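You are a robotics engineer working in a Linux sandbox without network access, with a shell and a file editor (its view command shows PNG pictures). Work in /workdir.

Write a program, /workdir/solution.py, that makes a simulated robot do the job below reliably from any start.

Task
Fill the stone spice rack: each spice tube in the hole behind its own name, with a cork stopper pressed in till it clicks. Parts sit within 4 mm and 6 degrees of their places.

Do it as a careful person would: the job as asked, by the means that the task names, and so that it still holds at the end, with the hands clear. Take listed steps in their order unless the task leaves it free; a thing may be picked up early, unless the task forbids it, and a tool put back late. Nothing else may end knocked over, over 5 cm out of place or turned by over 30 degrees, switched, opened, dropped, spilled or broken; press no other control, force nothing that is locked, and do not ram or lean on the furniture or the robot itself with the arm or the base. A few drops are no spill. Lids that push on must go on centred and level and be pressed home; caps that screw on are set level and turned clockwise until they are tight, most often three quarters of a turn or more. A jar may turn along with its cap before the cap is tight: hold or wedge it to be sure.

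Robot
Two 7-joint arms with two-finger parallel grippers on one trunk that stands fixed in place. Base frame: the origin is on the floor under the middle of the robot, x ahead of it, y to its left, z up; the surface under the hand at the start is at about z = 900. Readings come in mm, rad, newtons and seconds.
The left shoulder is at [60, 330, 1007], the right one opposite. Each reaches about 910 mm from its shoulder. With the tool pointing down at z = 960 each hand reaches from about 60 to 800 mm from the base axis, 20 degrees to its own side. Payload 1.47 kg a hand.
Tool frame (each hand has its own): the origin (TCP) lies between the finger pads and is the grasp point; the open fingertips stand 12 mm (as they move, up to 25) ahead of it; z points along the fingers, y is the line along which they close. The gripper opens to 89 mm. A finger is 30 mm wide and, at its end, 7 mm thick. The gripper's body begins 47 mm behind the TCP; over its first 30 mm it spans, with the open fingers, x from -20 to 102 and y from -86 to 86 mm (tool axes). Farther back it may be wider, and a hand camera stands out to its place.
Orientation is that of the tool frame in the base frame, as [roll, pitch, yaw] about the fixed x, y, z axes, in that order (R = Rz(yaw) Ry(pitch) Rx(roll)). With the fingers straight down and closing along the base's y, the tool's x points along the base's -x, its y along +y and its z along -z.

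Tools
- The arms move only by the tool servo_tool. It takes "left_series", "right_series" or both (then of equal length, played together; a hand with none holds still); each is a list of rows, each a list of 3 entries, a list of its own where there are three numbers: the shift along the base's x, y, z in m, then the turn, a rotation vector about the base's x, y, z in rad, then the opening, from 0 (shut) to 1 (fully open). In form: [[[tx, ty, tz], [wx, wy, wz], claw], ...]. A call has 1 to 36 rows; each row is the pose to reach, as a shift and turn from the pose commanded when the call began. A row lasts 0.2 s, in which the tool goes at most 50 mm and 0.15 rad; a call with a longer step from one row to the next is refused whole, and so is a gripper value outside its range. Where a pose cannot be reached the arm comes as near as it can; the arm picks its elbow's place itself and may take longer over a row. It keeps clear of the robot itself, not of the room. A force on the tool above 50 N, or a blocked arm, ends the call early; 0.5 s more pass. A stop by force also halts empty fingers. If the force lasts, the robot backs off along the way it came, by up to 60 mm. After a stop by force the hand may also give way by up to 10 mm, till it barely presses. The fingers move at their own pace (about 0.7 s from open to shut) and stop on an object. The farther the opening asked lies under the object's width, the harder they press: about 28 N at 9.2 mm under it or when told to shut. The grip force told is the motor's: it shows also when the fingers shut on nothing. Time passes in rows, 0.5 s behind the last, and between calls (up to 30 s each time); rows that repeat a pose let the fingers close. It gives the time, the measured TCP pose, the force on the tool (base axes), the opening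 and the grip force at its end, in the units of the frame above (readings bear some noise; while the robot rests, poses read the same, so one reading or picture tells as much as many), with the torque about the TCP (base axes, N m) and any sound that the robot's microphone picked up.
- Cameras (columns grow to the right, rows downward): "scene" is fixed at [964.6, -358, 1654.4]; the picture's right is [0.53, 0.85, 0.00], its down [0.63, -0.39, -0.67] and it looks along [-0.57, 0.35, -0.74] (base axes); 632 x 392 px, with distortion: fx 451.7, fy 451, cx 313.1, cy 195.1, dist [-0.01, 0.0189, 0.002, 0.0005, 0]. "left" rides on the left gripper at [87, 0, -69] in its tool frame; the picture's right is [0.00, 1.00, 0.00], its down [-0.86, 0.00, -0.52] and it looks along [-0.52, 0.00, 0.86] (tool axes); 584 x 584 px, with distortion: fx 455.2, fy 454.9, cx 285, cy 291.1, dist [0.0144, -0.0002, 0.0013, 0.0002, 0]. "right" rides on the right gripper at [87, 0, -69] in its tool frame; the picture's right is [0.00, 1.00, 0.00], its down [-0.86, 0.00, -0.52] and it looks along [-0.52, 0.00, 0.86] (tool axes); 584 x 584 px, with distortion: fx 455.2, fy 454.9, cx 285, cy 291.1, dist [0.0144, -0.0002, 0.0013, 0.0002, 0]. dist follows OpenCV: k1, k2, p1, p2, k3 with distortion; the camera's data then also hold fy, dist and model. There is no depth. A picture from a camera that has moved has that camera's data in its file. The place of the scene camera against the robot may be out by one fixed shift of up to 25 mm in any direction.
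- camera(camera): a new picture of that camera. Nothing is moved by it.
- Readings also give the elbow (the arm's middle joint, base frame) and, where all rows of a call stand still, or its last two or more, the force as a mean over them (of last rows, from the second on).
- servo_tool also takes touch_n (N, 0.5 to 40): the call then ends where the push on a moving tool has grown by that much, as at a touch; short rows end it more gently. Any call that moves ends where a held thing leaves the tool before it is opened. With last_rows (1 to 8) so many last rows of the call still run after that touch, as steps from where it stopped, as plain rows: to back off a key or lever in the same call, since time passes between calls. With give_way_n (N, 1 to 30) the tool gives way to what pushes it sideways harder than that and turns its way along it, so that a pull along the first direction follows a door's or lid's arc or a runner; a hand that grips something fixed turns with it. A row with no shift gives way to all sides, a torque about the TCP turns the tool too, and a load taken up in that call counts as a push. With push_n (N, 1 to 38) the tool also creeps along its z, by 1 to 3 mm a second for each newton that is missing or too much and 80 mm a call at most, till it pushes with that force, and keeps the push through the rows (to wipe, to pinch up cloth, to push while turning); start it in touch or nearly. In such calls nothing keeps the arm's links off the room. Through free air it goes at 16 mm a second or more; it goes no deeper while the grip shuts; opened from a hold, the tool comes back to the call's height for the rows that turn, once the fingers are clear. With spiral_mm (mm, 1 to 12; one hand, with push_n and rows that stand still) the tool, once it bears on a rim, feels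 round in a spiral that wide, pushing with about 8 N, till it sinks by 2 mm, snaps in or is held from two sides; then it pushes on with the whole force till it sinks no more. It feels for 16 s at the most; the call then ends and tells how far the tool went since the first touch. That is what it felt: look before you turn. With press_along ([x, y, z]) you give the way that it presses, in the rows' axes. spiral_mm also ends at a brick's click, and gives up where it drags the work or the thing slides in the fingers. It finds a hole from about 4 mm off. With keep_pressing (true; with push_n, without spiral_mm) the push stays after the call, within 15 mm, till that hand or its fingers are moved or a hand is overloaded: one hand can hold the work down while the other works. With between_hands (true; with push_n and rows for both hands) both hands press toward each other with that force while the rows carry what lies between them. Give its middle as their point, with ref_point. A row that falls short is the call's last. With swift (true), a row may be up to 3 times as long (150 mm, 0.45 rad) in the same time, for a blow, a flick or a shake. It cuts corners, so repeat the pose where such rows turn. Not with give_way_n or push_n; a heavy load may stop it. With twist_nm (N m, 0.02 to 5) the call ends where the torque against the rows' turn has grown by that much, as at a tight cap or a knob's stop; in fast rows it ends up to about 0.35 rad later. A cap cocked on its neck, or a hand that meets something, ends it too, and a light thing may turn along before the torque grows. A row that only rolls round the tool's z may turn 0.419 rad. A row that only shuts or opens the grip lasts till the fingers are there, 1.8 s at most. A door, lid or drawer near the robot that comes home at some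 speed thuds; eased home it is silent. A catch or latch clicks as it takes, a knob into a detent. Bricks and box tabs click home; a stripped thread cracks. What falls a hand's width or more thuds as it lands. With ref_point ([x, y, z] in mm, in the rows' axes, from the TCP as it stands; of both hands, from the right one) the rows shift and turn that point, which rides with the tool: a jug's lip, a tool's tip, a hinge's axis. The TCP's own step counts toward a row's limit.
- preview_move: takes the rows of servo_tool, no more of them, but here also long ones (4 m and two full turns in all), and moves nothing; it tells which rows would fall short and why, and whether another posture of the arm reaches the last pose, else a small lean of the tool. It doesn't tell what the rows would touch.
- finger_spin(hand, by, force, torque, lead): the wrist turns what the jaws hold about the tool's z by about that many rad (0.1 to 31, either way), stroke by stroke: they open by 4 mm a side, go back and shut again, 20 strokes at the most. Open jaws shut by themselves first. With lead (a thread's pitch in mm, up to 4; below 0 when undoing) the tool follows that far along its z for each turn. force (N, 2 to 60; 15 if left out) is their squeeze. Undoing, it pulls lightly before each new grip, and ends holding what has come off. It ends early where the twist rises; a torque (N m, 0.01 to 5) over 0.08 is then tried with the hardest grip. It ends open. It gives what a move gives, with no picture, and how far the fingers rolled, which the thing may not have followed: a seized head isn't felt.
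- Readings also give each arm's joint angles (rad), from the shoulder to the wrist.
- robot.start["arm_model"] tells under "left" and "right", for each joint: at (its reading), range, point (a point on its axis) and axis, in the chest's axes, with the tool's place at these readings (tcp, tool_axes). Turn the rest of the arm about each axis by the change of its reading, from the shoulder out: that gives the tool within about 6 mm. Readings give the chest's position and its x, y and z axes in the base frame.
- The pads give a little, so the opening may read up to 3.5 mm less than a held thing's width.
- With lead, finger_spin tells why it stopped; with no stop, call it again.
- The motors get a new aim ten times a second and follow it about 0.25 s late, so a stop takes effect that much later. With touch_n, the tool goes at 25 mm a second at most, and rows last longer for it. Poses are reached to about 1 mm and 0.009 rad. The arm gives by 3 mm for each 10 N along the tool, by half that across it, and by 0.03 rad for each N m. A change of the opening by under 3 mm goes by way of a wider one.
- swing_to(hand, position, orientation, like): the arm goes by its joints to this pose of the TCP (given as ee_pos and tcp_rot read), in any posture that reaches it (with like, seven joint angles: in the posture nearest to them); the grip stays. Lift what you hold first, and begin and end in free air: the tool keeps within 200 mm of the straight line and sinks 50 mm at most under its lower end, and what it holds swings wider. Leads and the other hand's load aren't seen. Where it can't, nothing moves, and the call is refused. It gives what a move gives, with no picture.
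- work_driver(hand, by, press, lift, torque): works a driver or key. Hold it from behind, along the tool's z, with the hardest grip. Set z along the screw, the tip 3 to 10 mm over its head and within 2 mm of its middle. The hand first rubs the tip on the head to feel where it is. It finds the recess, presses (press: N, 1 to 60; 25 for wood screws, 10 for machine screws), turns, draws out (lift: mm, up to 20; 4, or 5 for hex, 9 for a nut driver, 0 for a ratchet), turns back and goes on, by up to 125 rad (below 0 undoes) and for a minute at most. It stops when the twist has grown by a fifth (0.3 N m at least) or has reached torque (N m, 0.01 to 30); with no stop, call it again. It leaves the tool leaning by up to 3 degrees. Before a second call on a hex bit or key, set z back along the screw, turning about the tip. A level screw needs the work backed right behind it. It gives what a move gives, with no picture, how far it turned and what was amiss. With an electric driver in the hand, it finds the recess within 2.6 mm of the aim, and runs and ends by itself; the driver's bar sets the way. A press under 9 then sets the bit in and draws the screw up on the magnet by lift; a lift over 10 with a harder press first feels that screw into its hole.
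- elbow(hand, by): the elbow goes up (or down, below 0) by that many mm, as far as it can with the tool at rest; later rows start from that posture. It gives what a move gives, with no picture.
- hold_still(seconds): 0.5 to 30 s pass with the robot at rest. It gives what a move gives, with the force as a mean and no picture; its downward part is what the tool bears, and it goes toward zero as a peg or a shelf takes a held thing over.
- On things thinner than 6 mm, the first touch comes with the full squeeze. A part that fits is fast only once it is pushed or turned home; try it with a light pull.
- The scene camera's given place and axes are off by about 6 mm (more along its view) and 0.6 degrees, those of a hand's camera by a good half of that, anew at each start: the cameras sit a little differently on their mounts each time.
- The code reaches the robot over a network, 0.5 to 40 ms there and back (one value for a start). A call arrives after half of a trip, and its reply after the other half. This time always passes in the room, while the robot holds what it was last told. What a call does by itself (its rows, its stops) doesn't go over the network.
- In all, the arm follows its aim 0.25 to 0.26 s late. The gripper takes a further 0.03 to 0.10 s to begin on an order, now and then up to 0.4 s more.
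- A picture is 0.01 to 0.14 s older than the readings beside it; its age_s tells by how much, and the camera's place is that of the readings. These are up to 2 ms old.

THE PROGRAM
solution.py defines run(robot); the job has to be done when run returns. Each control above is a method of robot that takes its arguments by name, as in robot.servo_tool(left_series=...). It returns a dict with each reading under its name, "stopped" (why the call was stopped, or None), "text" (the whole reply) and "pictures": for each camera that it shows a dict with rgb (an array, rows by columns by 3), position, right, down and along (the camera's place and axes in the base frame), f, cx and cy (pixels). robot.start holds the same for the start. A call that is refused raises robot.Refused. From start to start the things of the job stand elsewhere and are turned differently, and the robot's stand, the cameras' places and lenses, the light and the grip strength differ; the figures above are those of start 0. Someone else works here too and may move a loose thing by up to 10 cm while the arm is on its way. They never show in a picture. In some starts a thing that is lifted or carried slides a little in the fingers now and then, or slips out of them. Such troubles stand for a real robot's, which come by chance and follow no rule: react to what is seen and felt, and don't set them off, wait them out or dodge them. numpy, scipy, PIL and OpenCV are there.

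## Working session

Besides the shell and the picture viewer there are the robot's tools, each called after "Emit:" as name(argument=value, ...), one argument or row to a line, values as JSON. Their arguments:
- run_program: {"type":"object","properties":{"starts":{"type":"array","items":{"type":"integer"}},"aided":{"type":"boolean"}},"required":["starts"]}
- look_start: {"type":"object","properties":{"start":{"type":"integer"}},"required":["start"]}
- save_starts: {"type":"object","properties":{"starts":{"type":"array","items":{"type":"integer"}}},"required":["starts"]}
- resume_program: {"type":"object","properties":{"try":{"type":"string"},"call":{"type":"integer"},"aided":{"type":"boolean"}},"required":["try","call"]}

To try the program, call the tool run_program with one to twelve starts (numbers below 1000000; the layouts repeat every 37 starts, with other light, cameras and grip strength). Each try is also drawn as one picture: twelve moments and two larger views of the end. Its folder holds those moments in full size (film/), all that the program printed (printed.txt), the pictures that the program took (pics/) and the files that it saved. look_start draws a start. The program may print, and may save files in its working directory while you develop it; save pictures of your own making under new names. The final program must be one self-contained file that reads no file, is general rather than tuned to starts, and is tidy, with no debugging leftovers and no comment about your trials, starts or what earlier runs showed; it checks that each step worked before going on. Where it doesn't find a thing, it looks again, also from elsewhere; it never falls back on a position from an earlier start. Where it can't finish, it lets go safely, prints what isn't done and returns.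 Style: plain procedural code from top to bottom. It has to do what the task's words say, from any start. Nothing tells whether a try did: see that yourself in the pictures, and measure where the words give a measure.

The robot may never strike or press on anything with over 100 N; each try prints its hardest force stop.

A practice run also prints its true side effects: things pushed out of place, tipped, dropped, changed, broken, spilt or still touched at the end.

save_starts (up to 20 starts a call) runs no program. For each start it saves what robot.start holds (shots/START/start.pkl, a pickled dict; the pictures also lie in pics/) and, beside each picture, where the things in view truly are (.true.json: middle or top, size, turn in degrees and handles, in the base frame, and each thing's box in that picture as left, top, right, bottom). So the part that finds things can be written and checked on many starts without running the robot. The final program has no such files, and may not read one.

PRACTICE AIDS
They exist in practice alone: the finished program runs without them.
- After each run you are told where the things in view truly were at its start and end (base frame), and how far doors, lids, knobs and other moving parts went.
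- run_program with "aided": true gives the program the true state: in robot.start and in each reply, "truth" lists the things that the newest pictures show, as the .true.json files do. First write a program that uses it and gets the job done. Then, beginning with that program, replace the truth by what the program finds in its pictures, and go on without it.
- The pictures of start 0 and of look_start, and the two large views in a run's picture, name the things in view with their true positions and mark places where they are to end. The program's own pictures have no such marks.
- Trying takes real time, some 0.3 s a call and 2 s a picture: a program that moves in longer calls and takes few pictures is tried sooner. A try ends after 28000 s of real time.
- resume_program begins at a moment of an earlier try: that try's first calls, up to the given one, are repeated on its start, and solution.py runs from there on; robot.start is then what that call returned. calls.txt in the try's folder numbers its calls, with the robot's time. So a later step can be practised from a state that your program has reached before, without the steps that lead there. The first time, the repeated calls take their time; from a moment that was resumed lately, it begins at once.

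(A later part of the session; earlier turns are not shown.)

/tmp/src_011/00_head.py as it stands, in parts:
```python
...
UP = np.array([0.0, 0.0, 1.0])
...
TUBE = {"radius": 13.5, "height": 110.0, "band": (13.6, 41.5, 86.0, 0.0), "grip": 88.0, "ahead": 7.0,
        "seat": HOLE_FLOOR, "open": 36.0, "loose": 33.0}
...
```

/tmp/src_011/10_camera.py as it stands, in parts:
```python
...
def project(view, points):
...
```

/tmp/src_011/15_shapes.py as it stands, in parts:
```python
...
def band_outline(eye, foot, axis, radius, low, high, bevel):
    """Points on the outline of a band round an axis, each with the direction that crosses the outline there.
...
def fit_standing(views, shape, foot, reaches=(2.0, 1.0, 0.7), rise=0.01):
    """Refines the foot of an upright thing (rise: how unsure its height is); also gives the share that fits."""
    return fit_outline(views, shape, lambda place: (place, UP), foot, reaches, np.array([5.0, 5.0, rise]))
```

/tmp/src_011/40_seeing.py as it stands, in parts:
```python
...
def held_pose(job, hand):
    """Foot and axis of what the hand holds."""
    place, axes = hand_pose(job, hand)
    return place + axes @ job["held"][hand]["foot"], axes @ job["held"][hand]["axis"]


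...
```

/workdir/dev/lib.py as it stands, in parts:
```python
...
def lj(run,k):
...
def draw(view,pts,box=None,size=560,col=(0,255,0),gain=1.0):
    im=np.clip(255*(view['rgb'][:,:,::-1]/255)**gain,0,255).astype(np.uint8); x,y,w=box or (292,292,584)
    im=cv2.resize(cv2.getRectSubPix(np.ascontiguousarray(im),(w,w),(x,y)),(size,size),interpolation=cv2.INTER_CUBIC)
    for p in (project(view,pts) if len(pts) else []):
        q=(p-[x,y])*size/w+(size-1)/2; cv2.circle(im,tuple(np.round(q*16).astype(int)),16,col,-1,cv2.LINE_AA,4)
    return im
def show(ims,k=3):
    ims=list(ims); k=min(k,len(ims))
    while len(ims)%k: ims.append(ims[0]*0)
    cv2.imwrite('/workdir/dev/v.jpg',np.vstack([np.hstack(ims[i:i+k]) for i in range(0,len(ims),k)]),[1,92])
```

```bash
cd /workdir && for s in 15; do echo "=== $s"; grep -v '^  #\|^find_rack\|^spot_\|^  PIC' runs/011_start$s/log.txt | cut -c1-200 | tail -n +17; grep -n -B6 'SETBACK the left' runs/011_start$s/log.txt | cut -c1-330; done; echo == 18; grep -n -B6 'SETBACK the left' runs/011_start18/log.txt | cut -c1-330; grep 'BIG\|SLID\|spiral' runs/011_start18/log.txt
```

```text
=== 15
TRUTH rack [41.57 -8.72] 0.4
TRUTH cardamom tube [644.46 429.02 908.  ] [-0.54  0.02] [42.79 83.96 36.08]
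TRUTH star anise tube [589.91 402.14 908.  ] [-0.09  0.14] [90.16 33.2  90.69]
TRUTH cinnamon tube [592.91 353.97 908.  ] [-0.09 -0.03] [120.83  67.83  25.53]
TRUTH allspice tube [647.39 381.45 908.  ] [-0.61  0.45] [45.72 63.87 99.31]
TRUTH orange peel tube [595.72 306.06 908.  ] [-0.28  0.06] [230.94 112.    42.89]
TRUTH cloves tube [650.2  333.43 908.  ] [0.2  0.43] [158.86  50.34  33.61]
TRUTH ginger tube [653.19 285.43 908.  ] [0.19 0.43] [188.99 134.32  25.25]
pot [ 820.  -452.5  900. ]
TRUTH cork [ 590.23 -215.19  900.  ] [-0.77 -0.19] 
TRUTH cork [ 586.08 -296.51  900.  ] [-0.92  0.49] 
TRUTH cork [ 564.88 -138.16  900.  ] [-0.12 -0.16] 
TRUTH cork [ 724.04 -173.55  900.  ] [-6.96 -2.55] 
TRUTH cork [ 624.25 -118.57  900.  ] [-0.75 -0.57] 
TRUTH cork [ 725.19 -232.43  900.  ] [-0.81 -0.43] 
TRUTH cork [608.05 -45.02 900.  ] [ 0.05 -0.02] 
next_hole [(2.6228077952882036, 0), (26.264978996069182, 6)]
plan 0 ginger left 5.1 [49. 78.] None
refit ginger [ 0.4  -0.04  0.  ] 1.0
is_that_tube None [188.99 134.32  25.25] [] []
TRUTH ginger [653.59 285.39 908.  ] [0.59 0.39] 
putting 0.6 [ 48.99 -22.  ]
see_held [0.38 0.28 0.43] -0.0 0.65 | [0.39 0.28 0.42] -0.0 0.65
TRUTH held [ 0.12  0.06 -0.1 ] 0 
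check_rack [ 0.07 -0.22  0.  ] 0.68 129
see_held [0.47 0.3  0.16] -0.0 0.62 | [  2.74   0.11 -14.97] 0.0 0.66
TRUTH held [ 0.07 -0.16 -0.1 ] 0 
check_rack [ 0.21 -0.04 -0.  ] 1.0 27
TRUTH rack [41.86 -8.98] 0.5
lower 901.9
putting 0.6 [ 48.99 -22.  ]
see_held [0.3  0.24 0.43] -0.0 0.65 | [0.44 0.26 0.7 ] 2.0 0.65
TRUTH held [ 0.1  -0.06  0.31] 0 
check_rack [-0.08  0.13  0.  ] 0.68 128
see_held [0.54 0.1  0.2 ] -0.0 0.64 | [  2.89   0.09 -15.2 ] 0.0 0.67
TRUTH held [ 0.97 -0.53  0.1 ] 0 
check_rack [-0.08  0.02 -0.  ] 1.0 25
TRUTH rack [41.71 -8.83] 0.5
lower 926.3
lower 903.5
refit ginger [-0.03 -0.26  2.48] 0.73
next_hole [(0.8633028436899743, 1), (6.29606837009789, 6)]
plan 1 cinnamon left 4.5 [55.  2.] None
refit cinnamon [ 0.47 -0.3   0.  ] 0.85
is_that_tube None [120.83  67.83  25.53] [] []
TRUTH cinnamon [593.38 353.67 908.  ] [ 0.38 -0.33] 
putting 0.0 [ 55. -18.]
see_held [0.03 0.04 0.59] -0.0 0.69 | [0.03 0.04 0.61] -0.0 0.69
TRUTH held [0.34 0.61 0.41] 0 
check_rack [ 0.07  0.23 -0.  ] 0.86 190
see_held [0.08 0.65 0.15] 0.6 0.66 | [0.09 0.66 0.21] 0.9 0.68
TRUTH held [-0.41 -0.17 -0.19] 0 
check_rack [-0.04 -0.5  -0.  ] 0.87 27
TRUTH rack [41.73 -9.11] 0.5
lower 923.3
lower 907.9
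refit cinnamon [ 0.12 -1.2   4.41] 0.83
TRUTH rack [41.58 -8.52] 0.5
refit cinnamon [ 1.4  -1.05 14.17] 0.85
TRUTH rack [41.71 -8.58] 0.5
refit cinnamon [ -0.99  -0.29 -17.74] 0.77
SETBACK a part does not sit where it was put
TRUTH rack [41.5  -8.52] 0.4
next_hole [(0.8558051830419728, 1), (6.2538450049591585, 6)]
TRUTH cardamom tube [644.65 429.21 908.  ] [-0.35  0.21] [52.54 89.32 41.68]
TRUTH cinnamon tube [553.56 102.62 900.  ] [-253.44   53.62] [14.39  3.98  1.66]
TRUTH allspice tube [647.71 381.41 908.  ] [-0.29  0.41] [ 51.03  75.89 124.5 ]
TRUTH orange peel tube [595.99 305.94 908.  ] [-0.01 -0.06] [156.87  71.39  20.5 ]
TRUTH star anise tube [590.27 402.02 908.  ] [0.27 0.02] [132.25  58.76 146.45]
TRUTH cloves tube [650.6  333.29 908.  ] [-0.4   0.29] [153.2   54.67  39.13]
next_hole [(1.0178597160038998, 1), (6.415899537921085, 6)]
plan 1 cinnamon left 0.7 [ 43. -26.] None
refit cinnamon [ 0.31  1.14 -0.  ] 0.33
SETBACK a part is no longer where it was
TRUTH rack [41.76 -8.49] 0.5
next_hole [(0.8614152075215841, 1), (6.279433971958159, 6)]
TRUTH cardamom tube [644.68 429.15 908.  ] [-0.32  0.15] [54.31 95.22 44.49]
TRUTH cloves tube [650.62 333.15 908.  ] [-0.38  0.15] [130.58  55.78  41.44]
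TRUTH orange peel tube [595.96 305.75 908.  ] [-0.04 -0.25] [153.39  73.41  18.38]
TRUTH star anise tube [590.22 401.69 908.  ] [ 0.22 -0.31] [143.82  65.93 156.75]
TRUTH allspice tube [647.4  381.18 908.  ] [-0.6   0.18] [ 64.33  83.87 130.42]
TRUTH cinnamon tube [675.18 150.22 908.  ] [-131.82  101.22] [140.72  89.62  39.69]
next_hole [(0.9840572073632488, 1), (6.279433971958159, 6)]
plan 1 cinnamon left 0.7 [ 43. -18.] None
refit cinnamon [-2.67  3.46  0.  ] 0.29
SETBACK a part is no longer where it was
TRUTH rack [41.75 -8.54] 0.5
next_hole [(0.8615858673080518, 1), (6.277606890072342, 6)]
TRUTH cloves tube [650.56 333.3  908.  ] [-0.44  0.3 ] [132.02  57.37  41.32]
TRUTH allspice tube [647.48 381.25 908.  ] [-0.52  0.25] [ 52.46  77.48 126.92]
TRUTH cinnamon tube [595.91 306.01 908.  ] [-211.09  257.01] [159.21  74.21  30.61]
TRUTH cardamom tube [644.69 429.19 908.  ] [-0.31  0.19] [48.66 93.64 44.42]
TRUTH star anise tube [590.12 401.73 908.  ] [ 0.12 -0.27] [135.14  61.12 148.88]
TRUTH orange peel tube [556.76 163.99 908.  ] [ -39.24 -142.01] [126.84  82.16  10.61]
next_hole [(0.8615858673080518, 1), (6.277606890072342, 6)]
plan 1 cinnamon left 0.7 [43. -2.] None
refit cinnamon [ 0.17 -0.08 -0.  ] 1.0
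is_that_tube None [159.21  74.21  30.61] [] []
TRUTH cinnamon [596.08 305.93 908.  ] [-210.92  256.93] 
putting 0.0 [ 42.97 -18.  ]
see_held [ 0.17  0.21 -0.32] -0.0 0.68 | [ 0.15  0.22 -0.53] 0.0 0.68
TRUTH held [ 0.49 -0.11  0.57] 0 
check_rack [-0.12 -0.13 -0.  ] 0.77 179
SETBACK the left hand was held up on its way
TRUTH rack [41.45 -8.46] 0.4
putting 0.0 [ 42.97 -34.  ]
see_held [ 0.09 -0.07 -0.04] -0.0 0.74 | [ 0.09 -0.08 -0.03] -0.0 0.74
TRUTH held [-0.14  0.31  0.27] 0 
lower 900.1
next_hole [(0.8540847870089017, 1), (6.246281748864696, 6)]
plan 1 cinnamon left 0.7 [ 43. -34.] None
refit cinnamon [-0.39 -0.33 -0.  ] 1.0
is_that_tube None [159.21  74.21  30.61] [] []
TRUTH cinnamon [561.04  -0.1  900.  ] [-245.96  -49.1 ] 
putting 0.1 [ 42.63 -14.  ]
see_held [ 0.16  0.37 -0.32] -0.0 0.64 | [ 0.06  0.37 -0.11] -2.0 0.65
TRUTH held [ 0.37 -0.32 -0.51] 0 
check_rack [ 0.3  -0.35  0.  ] 0.78 180
SETBACK the left hand was held up on its way
TRUTH rack [41.72 -8.37] 0.4
putting 0.0 [ 42.63 -34.  ]
see_held [ 0.19  0.41 -0.45] -0.0 0.71 | [-0.52  0.39 -4.68] 2.0 0.73
TRUTH held [ 0.13  0.23 -0.4 ] 0 
lower 900.2
next_hole [(0.8591567205700676, 1), (6.259002444731506, 6)]
plan 1 cinnamon left 0.7 [ 43. -34.] None
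refit cinnamon [ 0.11 -0.04 -0.  ] 0.94
is_that_tube None [159.21  74.21  30.61] [] []
TRUTH cinnamon [561.17   0.9  900.  ] [-245.83  -48.1 ] 
putting 0.0 [ 42.97 -18.  ]
see_held [ 0.03  0.52 -0.15] -0.0 0.69 | [ 0.03  0.53 -0.18] -0.0 0.69
TRUTH held [ 0.33 -0.01 -0.12] 0 
check_rack [-0.13 -0.39  0.  ] 0.79 176
SETBACK the left hand was held up on its way
398-TRUTH held [ 0.49 -0.11  0.57] 0 
399-check_rack [-0.12 -0.13 -0.  ] 0.77 179
400-  #177 t254.7 servo l  [ 800.3   51.3 1140.3] [-18.3  42.9] F [-0.7, 0.2, 0.6] g 26.5 el [ 284  283 1196] q [ 0.1  0.7  0.5  0.9 -0.5  0.8  0.2] 
401-  #178 t256.9 servo l {'touch_n': 4} [ 799.4   52.5 1112.1] [-17.9  42.9] F [0.1, -0.1, 0.1] g 26.5 el [ 279  290 1204] q [ 0.1  0.7  0.5  1.1 -0.5  0.7  0.3] ["stopped in row 2 (left hand): the force on the tool changed by as much as was asked; the commanded pose now lies on the row's line, as far along as the tool got"]
402-  #179 t258.0 servo l {'touch_n': 4} [ 799.1   51.9 1112. ] [-17.9  42.9] F [-1.4, -0.1, 0.6] g 26.5 el [ 281  286 1205] q [ 0.1  0.7  0.5  1.1 -0.5  0.7  0.3] ["stopped in row 1 (left hand): the force on the tool changed by as much as was asked; the commanded pose now lies on the row's line, as far along as the tool got"]
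403-  #180 t259.0 servo l {'touch_n': 4} [ 799.2   51.9 1112. ] [-17.8  42.9] F [0.4, 0.5, 1.8] g 26.5 el [ 281  286 1205] q [ 0.1  0.7  0.5  1.1 -0.5  0.7  0.3] ["stopped in row 1 (left hand): the force on the tool changed by as much as was asked; the commanded pose now lies on the row's line, as far along as the tool got"]
404:SETBACK the left hand was held up on its way
--
444-TRUTH held [ 0.37 -0.32 -0.51] 0 
445-check_rack [ 0.3  -0.35  0.  ] 0.78 180
446-  #203 t294.4 servo l  [ 803.3   52.4 1138.6] [-13.8  42.6] F [0.6, -0.8, 0.1] g 26.7 el [ 290  273 1191] q [ 0.1  0.7  0.5  0.9 -0.6  0.9  0.4] 
447-  #204 t296.4 servo l {'touch_n': 4} [ 802.7   52.4 1112.6] [-13.8  42.6] F [0.3, -0.1, 0.5] g 26.7 el [ 283  282 1196] q [ 0.1  0.7  0.5  1.  -0.6  0.8  0.4] ["stopped in row 2 (left hand): the force on the tool changed by as much as was asked; the commanded pose now lies on the row's line, as far along as the tool got"]
448-  #205 t297.4 servo l {'touch_n': 4} [ 802.7   52.1 1112.6] [-13.8  42.6] F [-1.0, 1.0, 0.0] g 26.7 el [ 283  282 1196] q [ 0.1  0.7  0.5  1.  -0.6  0.8  0.4] ["stopped in row 1 (left hand): the force on the tool changed by as much as was asked; the commanded pose now lies on the row's line, as far along as the tool got"]
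449-  #206 t298.5 servo l {'touch_n': 4} [ 802.2   51.9 1112.7] [-13.8  42.6] F [0.2, 1.4, 1.4] g 26.7 el [ 283  282 1197] q [ 0.1  0.7  0.5  1.  -0.6  0.8  0.4] ["stopped in row 1 (left hand): the force on the tool changed by as much as was asked; the commanded pose now lies on the row's line, as far along as the tool got"]
450:SETBACK the left hand was held up on its way
--
491-TRUTH held [ 0.33 -0.01 -0.12] 0 
492-check_rack [-0.13 -0.39  0.  ] 0.79 176
493-  #230 t335.8 servo l  [ 802.    52.8 1138.8] [-17.8  42.9] F [0.2, 0.3, -0.9] g 26.9 el [ 283  284 1197] q [ 0.1  0.7  0.6  0.9 -0.5  0.8  0.3] 
494-  #231 t337.9 servo l {'touch_n': 4} [ 798.6   51.2 1110.4] [-17.8  42.7] F [-0.3, -0.4, 0.3] g 26.9 el [ 282  290 1202] q [ 0.1  0.7  0.5  1.  -0.5  0.8  0.3] ["stopped in row 2 (left hand): the force on the tool changed by as much as was asked; the commanded pose now lies on the row's line, as far along as the tool got"]
495-  #232 t338.9 servo l {'touch_n': 4} [ 798.4   50.9 1110.5] [-17.8  42.6] F [1.2, 0.5, 0.4] g 26.9 el [ 281  293 1203] q [ 0.1  0.7  0.5  1.1 -0.5  0.8  0.3] ["stopped in row 1 (left hand): the force on the tool changed by as much as was asked; the commanded pose now lies on the row's line, as far along as the tool got"]
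496-  #233 t340.0 servo l {'touch_n': 4} [ 798.7   51.  1110.5] [-17.8  42.8] F [0.1, -0.1, 0.5] g 26.9 el [ 281  293 1203] q [ 0.1  0.7  0.5  1.1 -0.5  0.7  0.3] ["stopped in row 1 (left hand): the force on the tool changed by as much as was asked; the commanded pose now lies on the row's line, as far along as the tool got"]
497:SETBACK the left hand was held up on its way
== 18
369-next_hole [(0.9112299949696511, 0), (1.3694523917857584, 6)]
370-plan 0 None left 0.2 [ 25. -58.] None
371-  #191 t339.9 servo l  [ 535.1   -8.6 1089.6] [43.  18.9] F [0.5, -0.2, 0.4] g 41.6 el [ 112  134 1225] q [-1.6 -0.7  1.8  1.3  0.4  1.5  1.1] 
372-  #192 t343.3 servo l  [ 432.2 -250.5 1090.3] [-47.8  24.2] F [2.1, 0.6, -2.0] g 41.6 el [  98  143 1237] q [-1.5 -0.6  2.3  1.2  0.4  1.1 -0. ] ['left hand out of reach, approached as far as the arm can: row 14 (row 14: the arm would meet the other arm; short by 10.0 mm and 0.052 rad)']
373-  #193 t344.0 servo l  [ 431.6 -252.7 1089.8] [-48.2  24.3] F [3.0, 1.5, -1.8] g 41.6 el [  96  142 1237] q [-1.5 -0.6  2.3  1.2  0.5  1.1 -0.1] ['left hand out of reach, approached as far as the arm can: row 1 (row 1: the arm would meet the other arm; short by 15.0 mm and 0.07 rad)']
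374-  #194 t344.7 servo l  [ 431.5 -252.6 1089.9] [-48.1  24.3] F [3.3, 2.6, -2.4] g 41.6 el [  96  142 1237] q [-1.5 -0.6  2.3  1.2  0.5  1.1 -0.1] ['left hand out of reach, approached as far as the arm can: row 1 (row 1: the arm would meet the other arm; short by 14.0 mm and 0.087 rad)']
375:SETBACK the left hand was held up on its way
spiral 907.9
spiral 908.2
TRUTH held [ 0.01 -0.81 -2.4 ] 1 BIG
TRUTH held [-0.71 -0.27 -2.29] 1 BIG
spiral 910.2
```

View /workdir/runs/011_start15/film.png

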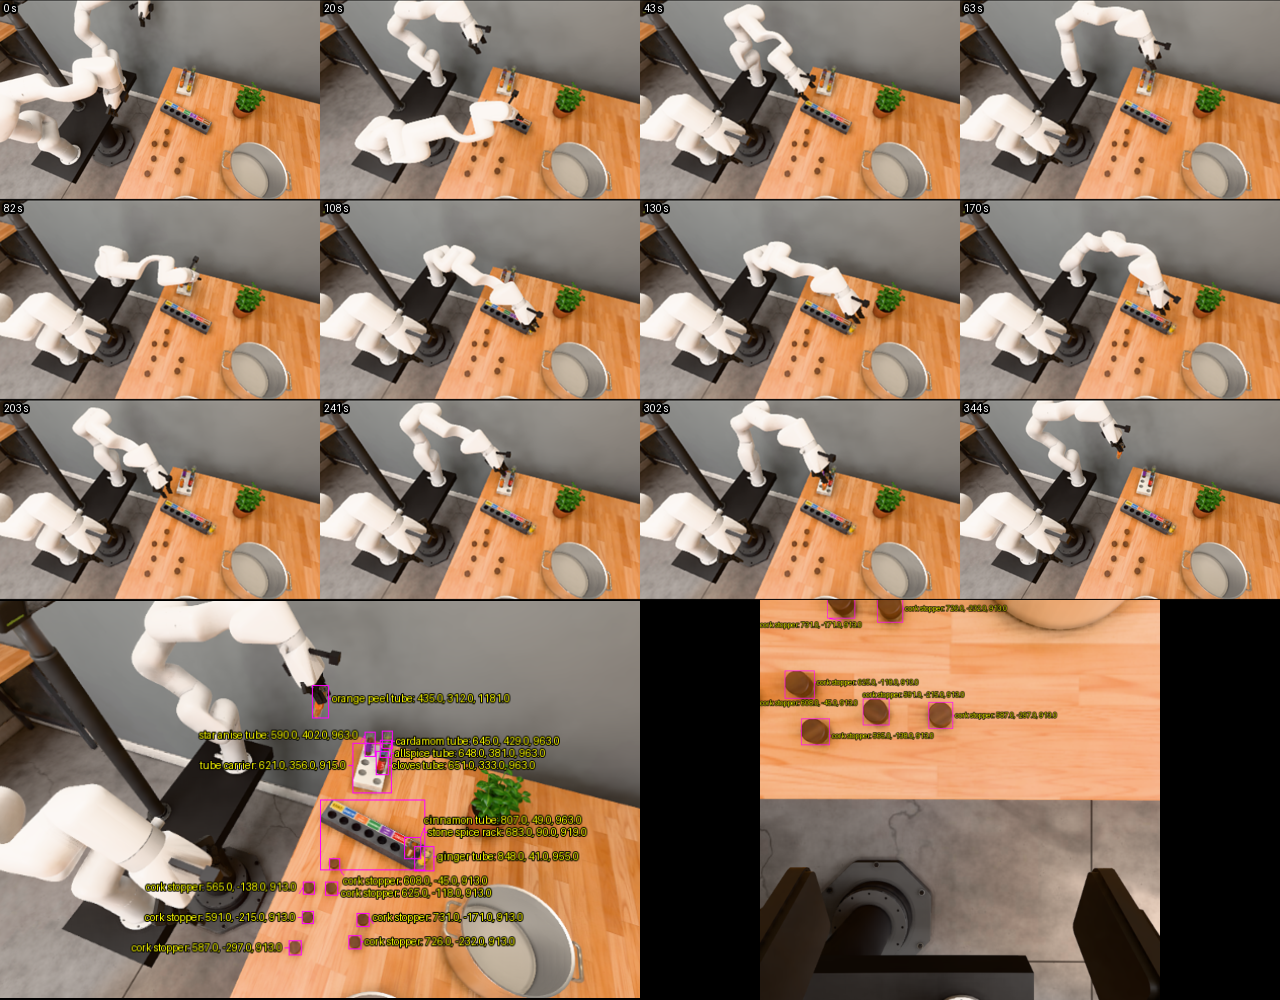

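```bash
cd /workdir && grep -m8 '^find_rack' runs/011_start15/log.txt | cut -c1-200; head -22 runs/011_start15/log.txt | cut -c1-200 | grep -v '^find_rack'; echo; for s in 8 23; do awk '/^  PIC/{p=$2} /^see_held/{printf "%s:", p; print substr($0,9)} /^TRUTH held/{print "    ", $0}' runs/011_start$s/log.txt | paste - - | head -24; done
```

```text
find_rack 0 [680.16  87.68   2.93] 0.82 True 338
find_rack 1 [627.31  98.71   2.93] 0.39 True 162
find_rack -1 [721.56  79.09   2.93] 0.86 True 356
find_rack 2 [584.69 107.64   2.93] 0.34 True 140
find_rack -2 [762.43  70.53   2.93] 0.71 True 295
find_rack 0 [724.58  81.48   2.94] 0.91 True 315
find_rack 1 [682.49  90.08   2.94] 0.99 True 330
find_rack -1 [766.71  72.87   2.94] 0.77 True 273
  #1 t3.5 swing r  [ 439.9 -313.5 1217.4] [-0.  30.8] F [-0.1, -0.3, -0.8] g 88.9 el [ -78 -296 1266] q [-0.2 -0.7  0.2  2.1  0.1  1.2 -0.1] 
  #2 t7.0 swing l  [ 440.3  313.  1216.8] [-0.2 31.2] F [-0.1, -0.4, -0.5] g 88.8 el [ -84  295 1268] q [-0.2 -0.7  0.2  2.1  0.1  1.2 -0.1] 
  #3 t9.3 servo l  [ 566.8   20.1 1239.8] [-31.4  30.8] F [0.0, -0.5, -0.8] g 88.8 el [ 127  301 1294] q [ 0.   0.1  0.6  1.4 -0.1  1.2  0. ] 
  #4 t10.0 servo l  [ 566.3   21.2 1239.9] [-31.3  30.8] F [-0.2, 0.8, 0.3] g 88.8 el [ 126  301 1295] q [ 0.   0.1  0.6  1.4 -0.   1.2  0. ] 
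  PIC 1 left cpu 1
TRUTH rack [ 38.56 -10.91] 0.1
  #6 t14.6 servo l  [ 441.2  312.4 1216.7] [ 0.  31.1] F [-0.4, -0.2, -0.3] g 88.8 el [ -79  294 1268] q [-0.2 -0.7  0.2  2.1  0.1  1.2 -0.1] 
  #7 t17.5 servo r  [ 651.5   34.4 1219.6] [31.9 31. ] F [0.2, -0.6, -0.5] g 88.9 el [ 236 -254 1238] q [ 0.3  0.5  0.6  0.8 -0.4  1.3  0.1] 
  #8 t18.2 servo r  [ 651.5   34.3 1219.6] [31.8 31. ] F [0.0, 0.9, 0.4] g 88.9 el [ 236 -254 1238] q [ 0.3  0.5  0.6  0.8 -0.4  1.3  0.1] 
  PIC 2 right cpu 4
check_rack [-0.8   3.82 -0.  ] 0.86 356
  #10 t20.5 servo r  [ 694.3   28.2 1089.3] [77.6 35. ] F [0.2, -0.1, 0.3] g 88.9 el [ 298 -300 1183] q [-0.   0.8  0.9  0.9 -0.2  1.2 -0.8] 
  #11 t21.2 servo r  [ 694.2   28.2 1089.2] [77.5 35. ] F [0.3, -0.1, -0.2] g 88.9 el [ 298 -300 1183] q [-0.   0.8  0.9  0.9 -0.2  1.2 -0.8] 
  PIC 3 right cpu 4
check_rack [ 1.22 -3.02  0.  ] 0.87 355
  #13 t22.9 servo r  [ 590.9   40.9 1090.6] [54.  43.1] F [0.0, 0.9, -0.2] g 88.9 el [ 160 -327 1287] q [-0.4  0.2  1.   1.9  0.2  0.5 -0.5] 
  #14 t23.6 servo r  [ 591.4   40.5 1090.9] [54. 43.] F [-0.9, -0.2, -0.1] g 88.9 el [ 160 -324 1286] q [-0.4  0.2  1.   1.9  0.2  0.5 -0.5] 

20: [-0.32 -0.17  0.08] 0.0 0.68 | [ 0.05 -0.21 -0.79] 8.0 0.68	     TRUTH held [-0.22 -0.09  0.19] 1 
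21: [ 0.3  -0.05  1.17] 0.0 0.55 | [-7.59  0.64 -6.  ] -3.6 0.61	     TRUTH held [ 0.5  -0.47 -0.29] 0 
22: [-0.13 -0.65  0.48] 0.1 0.68 | [ 0.45 -0.64  0.07] 10.0 0.68	     TRUTH held [-0.01  0.46 -0.19] 0 
23: [ 0.23 -0.32  0.85] 0.0 0.6 | [  0.28   0.09 -13.52] -0.0 0.65	     TRUTH held [0.76 0.42 0.41] 0 
24: [-0.23 -0.25  0.56] 0.1 0.68 | [-0.18 -0.26  0.87] -0.0 0.68	     TRUTH held [-0.04 -0.21  0.  ] 0 
25: [ 0.18 -0.07  0.66] 0.0 0.57 | [-5.65  0.29  6.02] -1.9 0.61	     TRUTH held [ 0.66 -0.18  0.43] 1 
26: [0.09 0.14 0.26] 0.1 0.7 | [0.08 0.14 0.25] 0.1 0.7	     TRUTH held [ 0.71  0.14 -0.3 ] 0 
27: [ 0.39 -0.    0.92] 0.0 0.56 | [-9.06  0.01 -3.01] -6.1 0.62	     TRUTH held [ 0.6   0.69 -0.1 ] 0 
28: [ 0.35 -0.17  0.02] 0.0 0.67 | [ 0.36 -0.17  0.04] 0.0 0.67	     TRUTH held [0.68 0.39 0.39] 0 
29: [ 0.28 -0.26  0.38] 0.1 0.58 | [-5.33 -0.25  6.33] -1.8 0.63	     TRUTH held [-0.32  0.5  -0.51] 0 
31: [ 0.19 -0.14  0.08] 0.0 0.62 | [ -3.69  -0.32 -15.44] 0.0 0.65	     TRUTH held [ 0.5  -0.12 -0.5 ] 0 
33: [ 0.21  0.04 -0.06] -0.0 0.69 | [ 0.32  0.03 -0.25] 2.0 0.69	     TRUTH held [ 0.67  0.16 -0.38] 1 
34: [0.19 0.15 0.1 ] 0.0 0.52 | [-7.97  0.29 -2.77] -6.3 0.65	     TRUTH held [ 0.13  0.13 -0.42] 0 
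36: [-0.21  0.37  0.05] -0.5 0.56 | [8.51 0.31 1.38] 8.0 0.72	     TRUTH held [4.51 1.9  1.8 ] 6 BIG
38: [-0.73  0.12 -0.56] -0.0 0.7 | [-0.81  0.12 -0.98] 0.0 0.7	     TRUTH held [ 0.27  0.45 -0.2 ] 2 
39: [-0.44  0.18 -0.56] -0.0 0.6 | [ -0.64   0.29 -12.76] -1.4 0.65	     TRUTH held [1.08 0.25 0.2 ] 2 
40: [-0.1  -0.16  2.03] 0.0 0.6 | [-0.89 -0.1  -0.33] -1.5 0.71	     TRUTH held [ 0.78 -0.07 -0.4 ] 2 
41: [-0.5  -0.21 -0.47] -0.0 0.6 | [ -0.69  -0.15 -12.71] -1.5 0.66	     TRUTH held [ 0.34 -0.02 -0.42] 2 
42: [-0.55 -0.02 -0.29] -0.1 0.7 | [-0.71 -0.02 -1.59] 2.0 0.7	     TRUTH held [ 0.3   0.24 -0.71] 2 
43: [-0.53 -0.1  -0.6 ] -0.0 0.6 | [ -0.75  -0.19 -12.62] -2.9 0.67	     TRUTH held [ 0.36 -0.13 -0.29] 1 
45: [-0.18  0.02 -0.06] 1.1 0.61 | [-5.09  0.04 -6.06] 1.4 0.66	     TRUTH held [-0.13  0.11 12.73] 1 BIG
46: [ 0.32 -0.1  -0.06] 0.1 0.64 | [-1.24 -0.14  4.4 ] 1.9 0.7	     TRUTH held [ 1.24  1.1  12.76] 0 BIG
47: [ 0.03 -0.01  5.18] -0.0 0.75 | [-0.06  0.01  6.25] -3.9 0.77	     TRUTH held [2.7  0.28 6.14] 4 BIG
49: [-0.06  0.   -0.14] -0.0 0.67 | [-0.06  0.01 -0.14] -0.0 0.67	     TRUTH held [-0.03  0.06 -0.22] 0 
19: [-0.38 -0.39  0.06] -0.4 0.35 | [ -0.09  -0.05 -10.97] 0.2 0.76	     TRUTH held [ -0.42  -0.03 -11.19] 1 BIG
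21: [0.03 0.54 0.32] 0.4 0.75 | [0.03 0.55 0.31] 0.4 0.75	     TRUTH held [-0.08 -0.59  0.21] 1 
22: [-2.15  0.14 -1.83] -2.8 0.72 | [-2.56  0.06 -6.04] 8.0 0.76	     TRUTH held [-0.7  -0.05 -2.39] 3 BIG
25: [0.08 0.01 0.65] 0.0 0.77 | [0.14 0.01 0.8 ] 0.1 0.77	     TRUTH held [-0.55 -0.01  0.51] 0 
27: [ 0.43 -0.62  0.01] -0.0 0.67 | [ 0.56 -0.61  0.07] 2.0 0.66	     TRUTH held [0.16 0.69 0.48] 0 
28: [ 0.39 -0.7   0.04] -0.0 0.5 | [ 4.07 -0.69  3.52] 0.0 0.58	     TRUTH held [ 0.78 -0.14  0.02] 0 
35: [-0.08 -0.1   0.33] 0.0 0.75 | [-0.08 -0.1   0.33] 0.0 0.75	     TRUTH held [-0.1   0.51  0.32] 0 
37: [-0.01 -0.93 -0.16] -0.0 0.72 | [ 0.08 -0.95 -0.62] 2.0 0.73	     TRUTH held [ 0.29 -0.01  0.42] 0 
38: [ 0.28 -0.84  0.53] 0.0 0.56 | [-5.36 -0.81  3.52] -4.3 0.69	     TRUTH held [0.58 0.77 1.  ] 0 
41: [-0.01  0.14  0.74] 0.0 0.73 | [0.   0.14 0.75] 0.0 0.73	     TRUTH held [-0.6   0.51  0.51] 1 
43: [ 0.2  -0.57  0.17] 0.2 0.71 | [ 0.2  -0.59  0.19] 0.2 0.71	     TRUTH held [ 0.8   0.53 -0.02] 0 
44: [ 0.29 -0.57  0.27] 0.3 0.58 | [-4.19 -0.64  5.26] 1.9 0.61	     TRUTH held [ 0.03  0.55 -0.1 ] 0 
47: [-0.14 -0.69  2.49] 0.0 0.55 | [  0.86  -0.74 -12.16] 2.0 0.72	     TRUTH held [ -0.03   0.08 -11.51] 3 BIG
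48: [-0.46 -0.41 -0.1 ] -0.0 0.6 | [-0.46 -0.42 -0.11] -0.0 0.6	     TRUTH held [-0.24  0.05  0.18] 1 
```

```bash
cd /workdir && cat > dev/t10.py <<'E'
exec(open('/workdir/dev/lib.py').read())
ims=[]
for run,k in (('011_start8',20),('011_start8',21),('011_start8',34),('011_start23',28),('011_start23',38),('011_start23',47),('011_start23',19),('011_start23',22),('011_start15',1)):
    job,h,v=lj(run,k)
    if job['held'][h]:
        f,a=held_pose(job,h); pts,_=band_outline(v['at'],f,a,*TUBE['band']); c=project(v,f+a*80)
        ims.append(draw(v,pts[::2],(float(c[0]),float(c[1])-10,260),440,gain=0.8))
    else: ims.append(draw(v,[],None,440))
show(ims)
E
python dev/t10.py
```

```text
(no output)
```

View /workdir/dev/v.jpg

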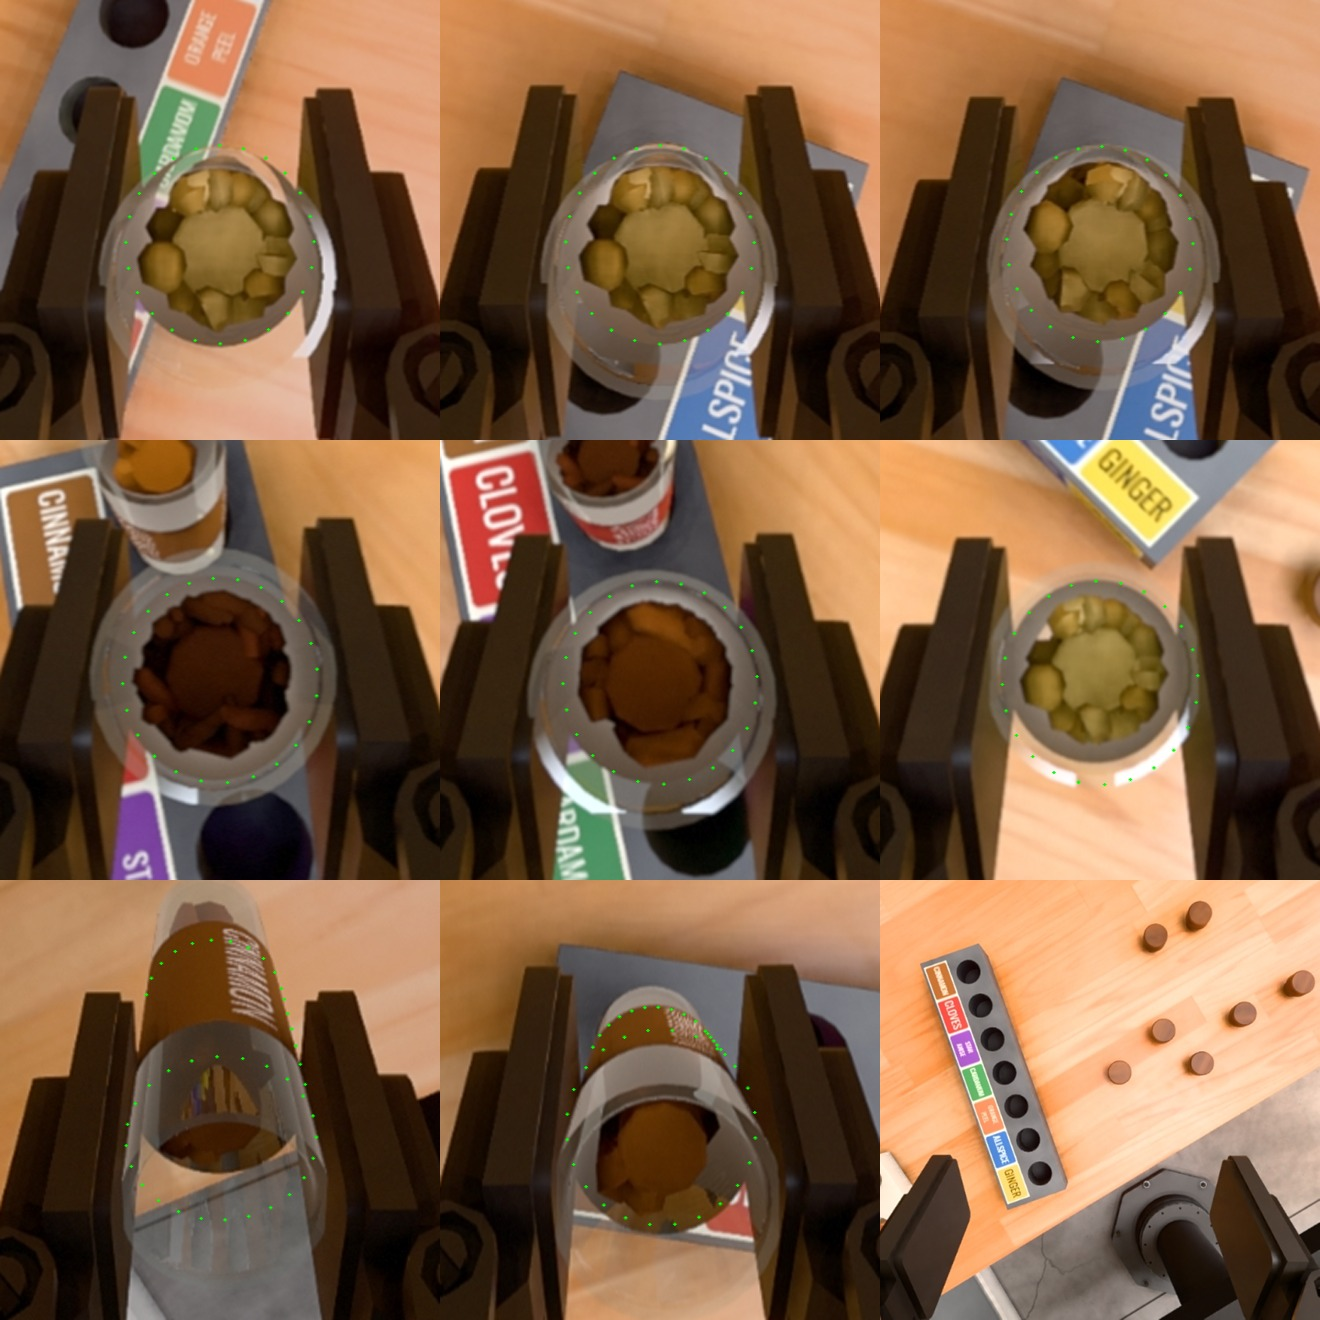

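```bash
cd /workdir && for s in 23 15 8; do awk '/^  PIC/{p=$2} /^refit/{printf "%s:", p; print $0}' runs/011_start$s/log.txt | grep -v ' -\?0\.  \]\| -\?0\.\] ' | head -12; echo; done
cat > dev/t10.py <<'E'
exec(open('/workdir/dev/lib.py').read())
ims=[]
for run,k,nm in (('011_start23',49,'ginger'),('011_start23',51,'ginger'),('011_start23',53,'ginger'),('011_start23',29,'cloves'),('011_start23',31,'cloves'),('011_start8',51,'ginger')):
    job,h,v=lj(run,k)
    t=[t for t in job['things'] if t.get('name')==nm][0]
    print([ (x['centre'],x['tilt']) for x in job['truth'] if nm in x['name']], t['foot'], fit_standing([v],TUBE['band'],t['foot']))
    f,a=t['foot'],UP; pts,_=band_outline(v['at'],f,a,*TUBE['band']); c=project(v,f+a*80)
    ims.append(draw(v,pts[::2],(float(c[0]),float(c[1])-10,200),440,gain=0.8))
show(ims)
E
python dev/t10.py
```

```text
23:refit cinnamon [0.28 0.85 1.18] 0.85
29:refit cloves [ 2.45 -0.18 -8.12] 0.56
31:refit cloves [ 3.11  3.14 -4.21] 0.65
33:refit cloves [-1.81 -0.35  1.32] 0.69
39:refit star anise [-0.84 -0.04  1.19] 0.89
45:refit cardamom [ 0.09 -0.15  0.53] 0.93
49:refit ginger [-0.99  0.15 11.62] 0.81
51:refit ginger [-1.53  0.2  13.39] 0.77
53:refit ginger [-1.26 -0.37 11.38] 0.79

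24:refit ginger [-0.03 -0.26  2.48] 0.73
28:refit cinnamon [ 0.12 -1.2   4.41] 0.83
30:refit cinnamon [ 1.4  -1.05 14.17] 0.85
32:refit cinnamon [ -0.99  -0.29 -17.74] 0.77

51:refit ginger [  0.38   1.38 -23.66] 0.78
53:refit ginger [  0.05   0.69 -19.79] 0.7
55:refit ginger [0.05 0.65 1.16] 0.81
61:refit allspice [ 1.41  0.62 -1.01] 0.83
65:refit orange peel [ 0.21 -0.57 -1.52] 0.85
69:refit cardamom [0.9  0.97 1.19] 0.86
73:refit star anise [ 1.33 -0.65 -1.46] 0.94
77:refit cloves [-0.81  1.   -0.46] 0.89
81:refit cinnamon [-0.79 -1.24 -0.64] 0.95
86:refit None [ 1.14  0.53 -1.03] 0.82
94:refit None [ 1.12  1.01 -2.3 ] 0.92
102:refit None [ 0.65 -0.46 -2.51] 0.81

[([684.0, -119.0, 963.0], 0)] [ 684.19 -118.75  908.  ] (array([ 683.46, -117.7 ,  908.  ]), np.float64(0.5416666666666666))
[([684.0, -119.0, 963.0], 0)] [ 684.76 -118.22  908.  ] (array([ 683.6 , -116.82,  908.  ]), np.float64(0.6666666666666666))
[([684.0, -119.0, 963.0], 0)] [ 684.8  -118.15  908.  ] (array([ 684.44, -117.57,  908.  ]), np.float64(0.5833333333333334))
[([781.0, 73.0, 963.0], 0)] [780.98  73.67 908.  ] (array([783.21,  74.01, 908.  ]), np.float64(0.375))
[([781.0, 73.0, 963.0], 0)] [781.08  73.66 908.  ] (array([782.75,  71.72, 908.  ]), np.float64(0.6049382716049383))
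[([843.0, -62.0, 963.0], 0)] [842.49 -63.23 908.  ] (array([842.96, -61.76, 908.  ]), np.float64(0.6790123456790124))
```

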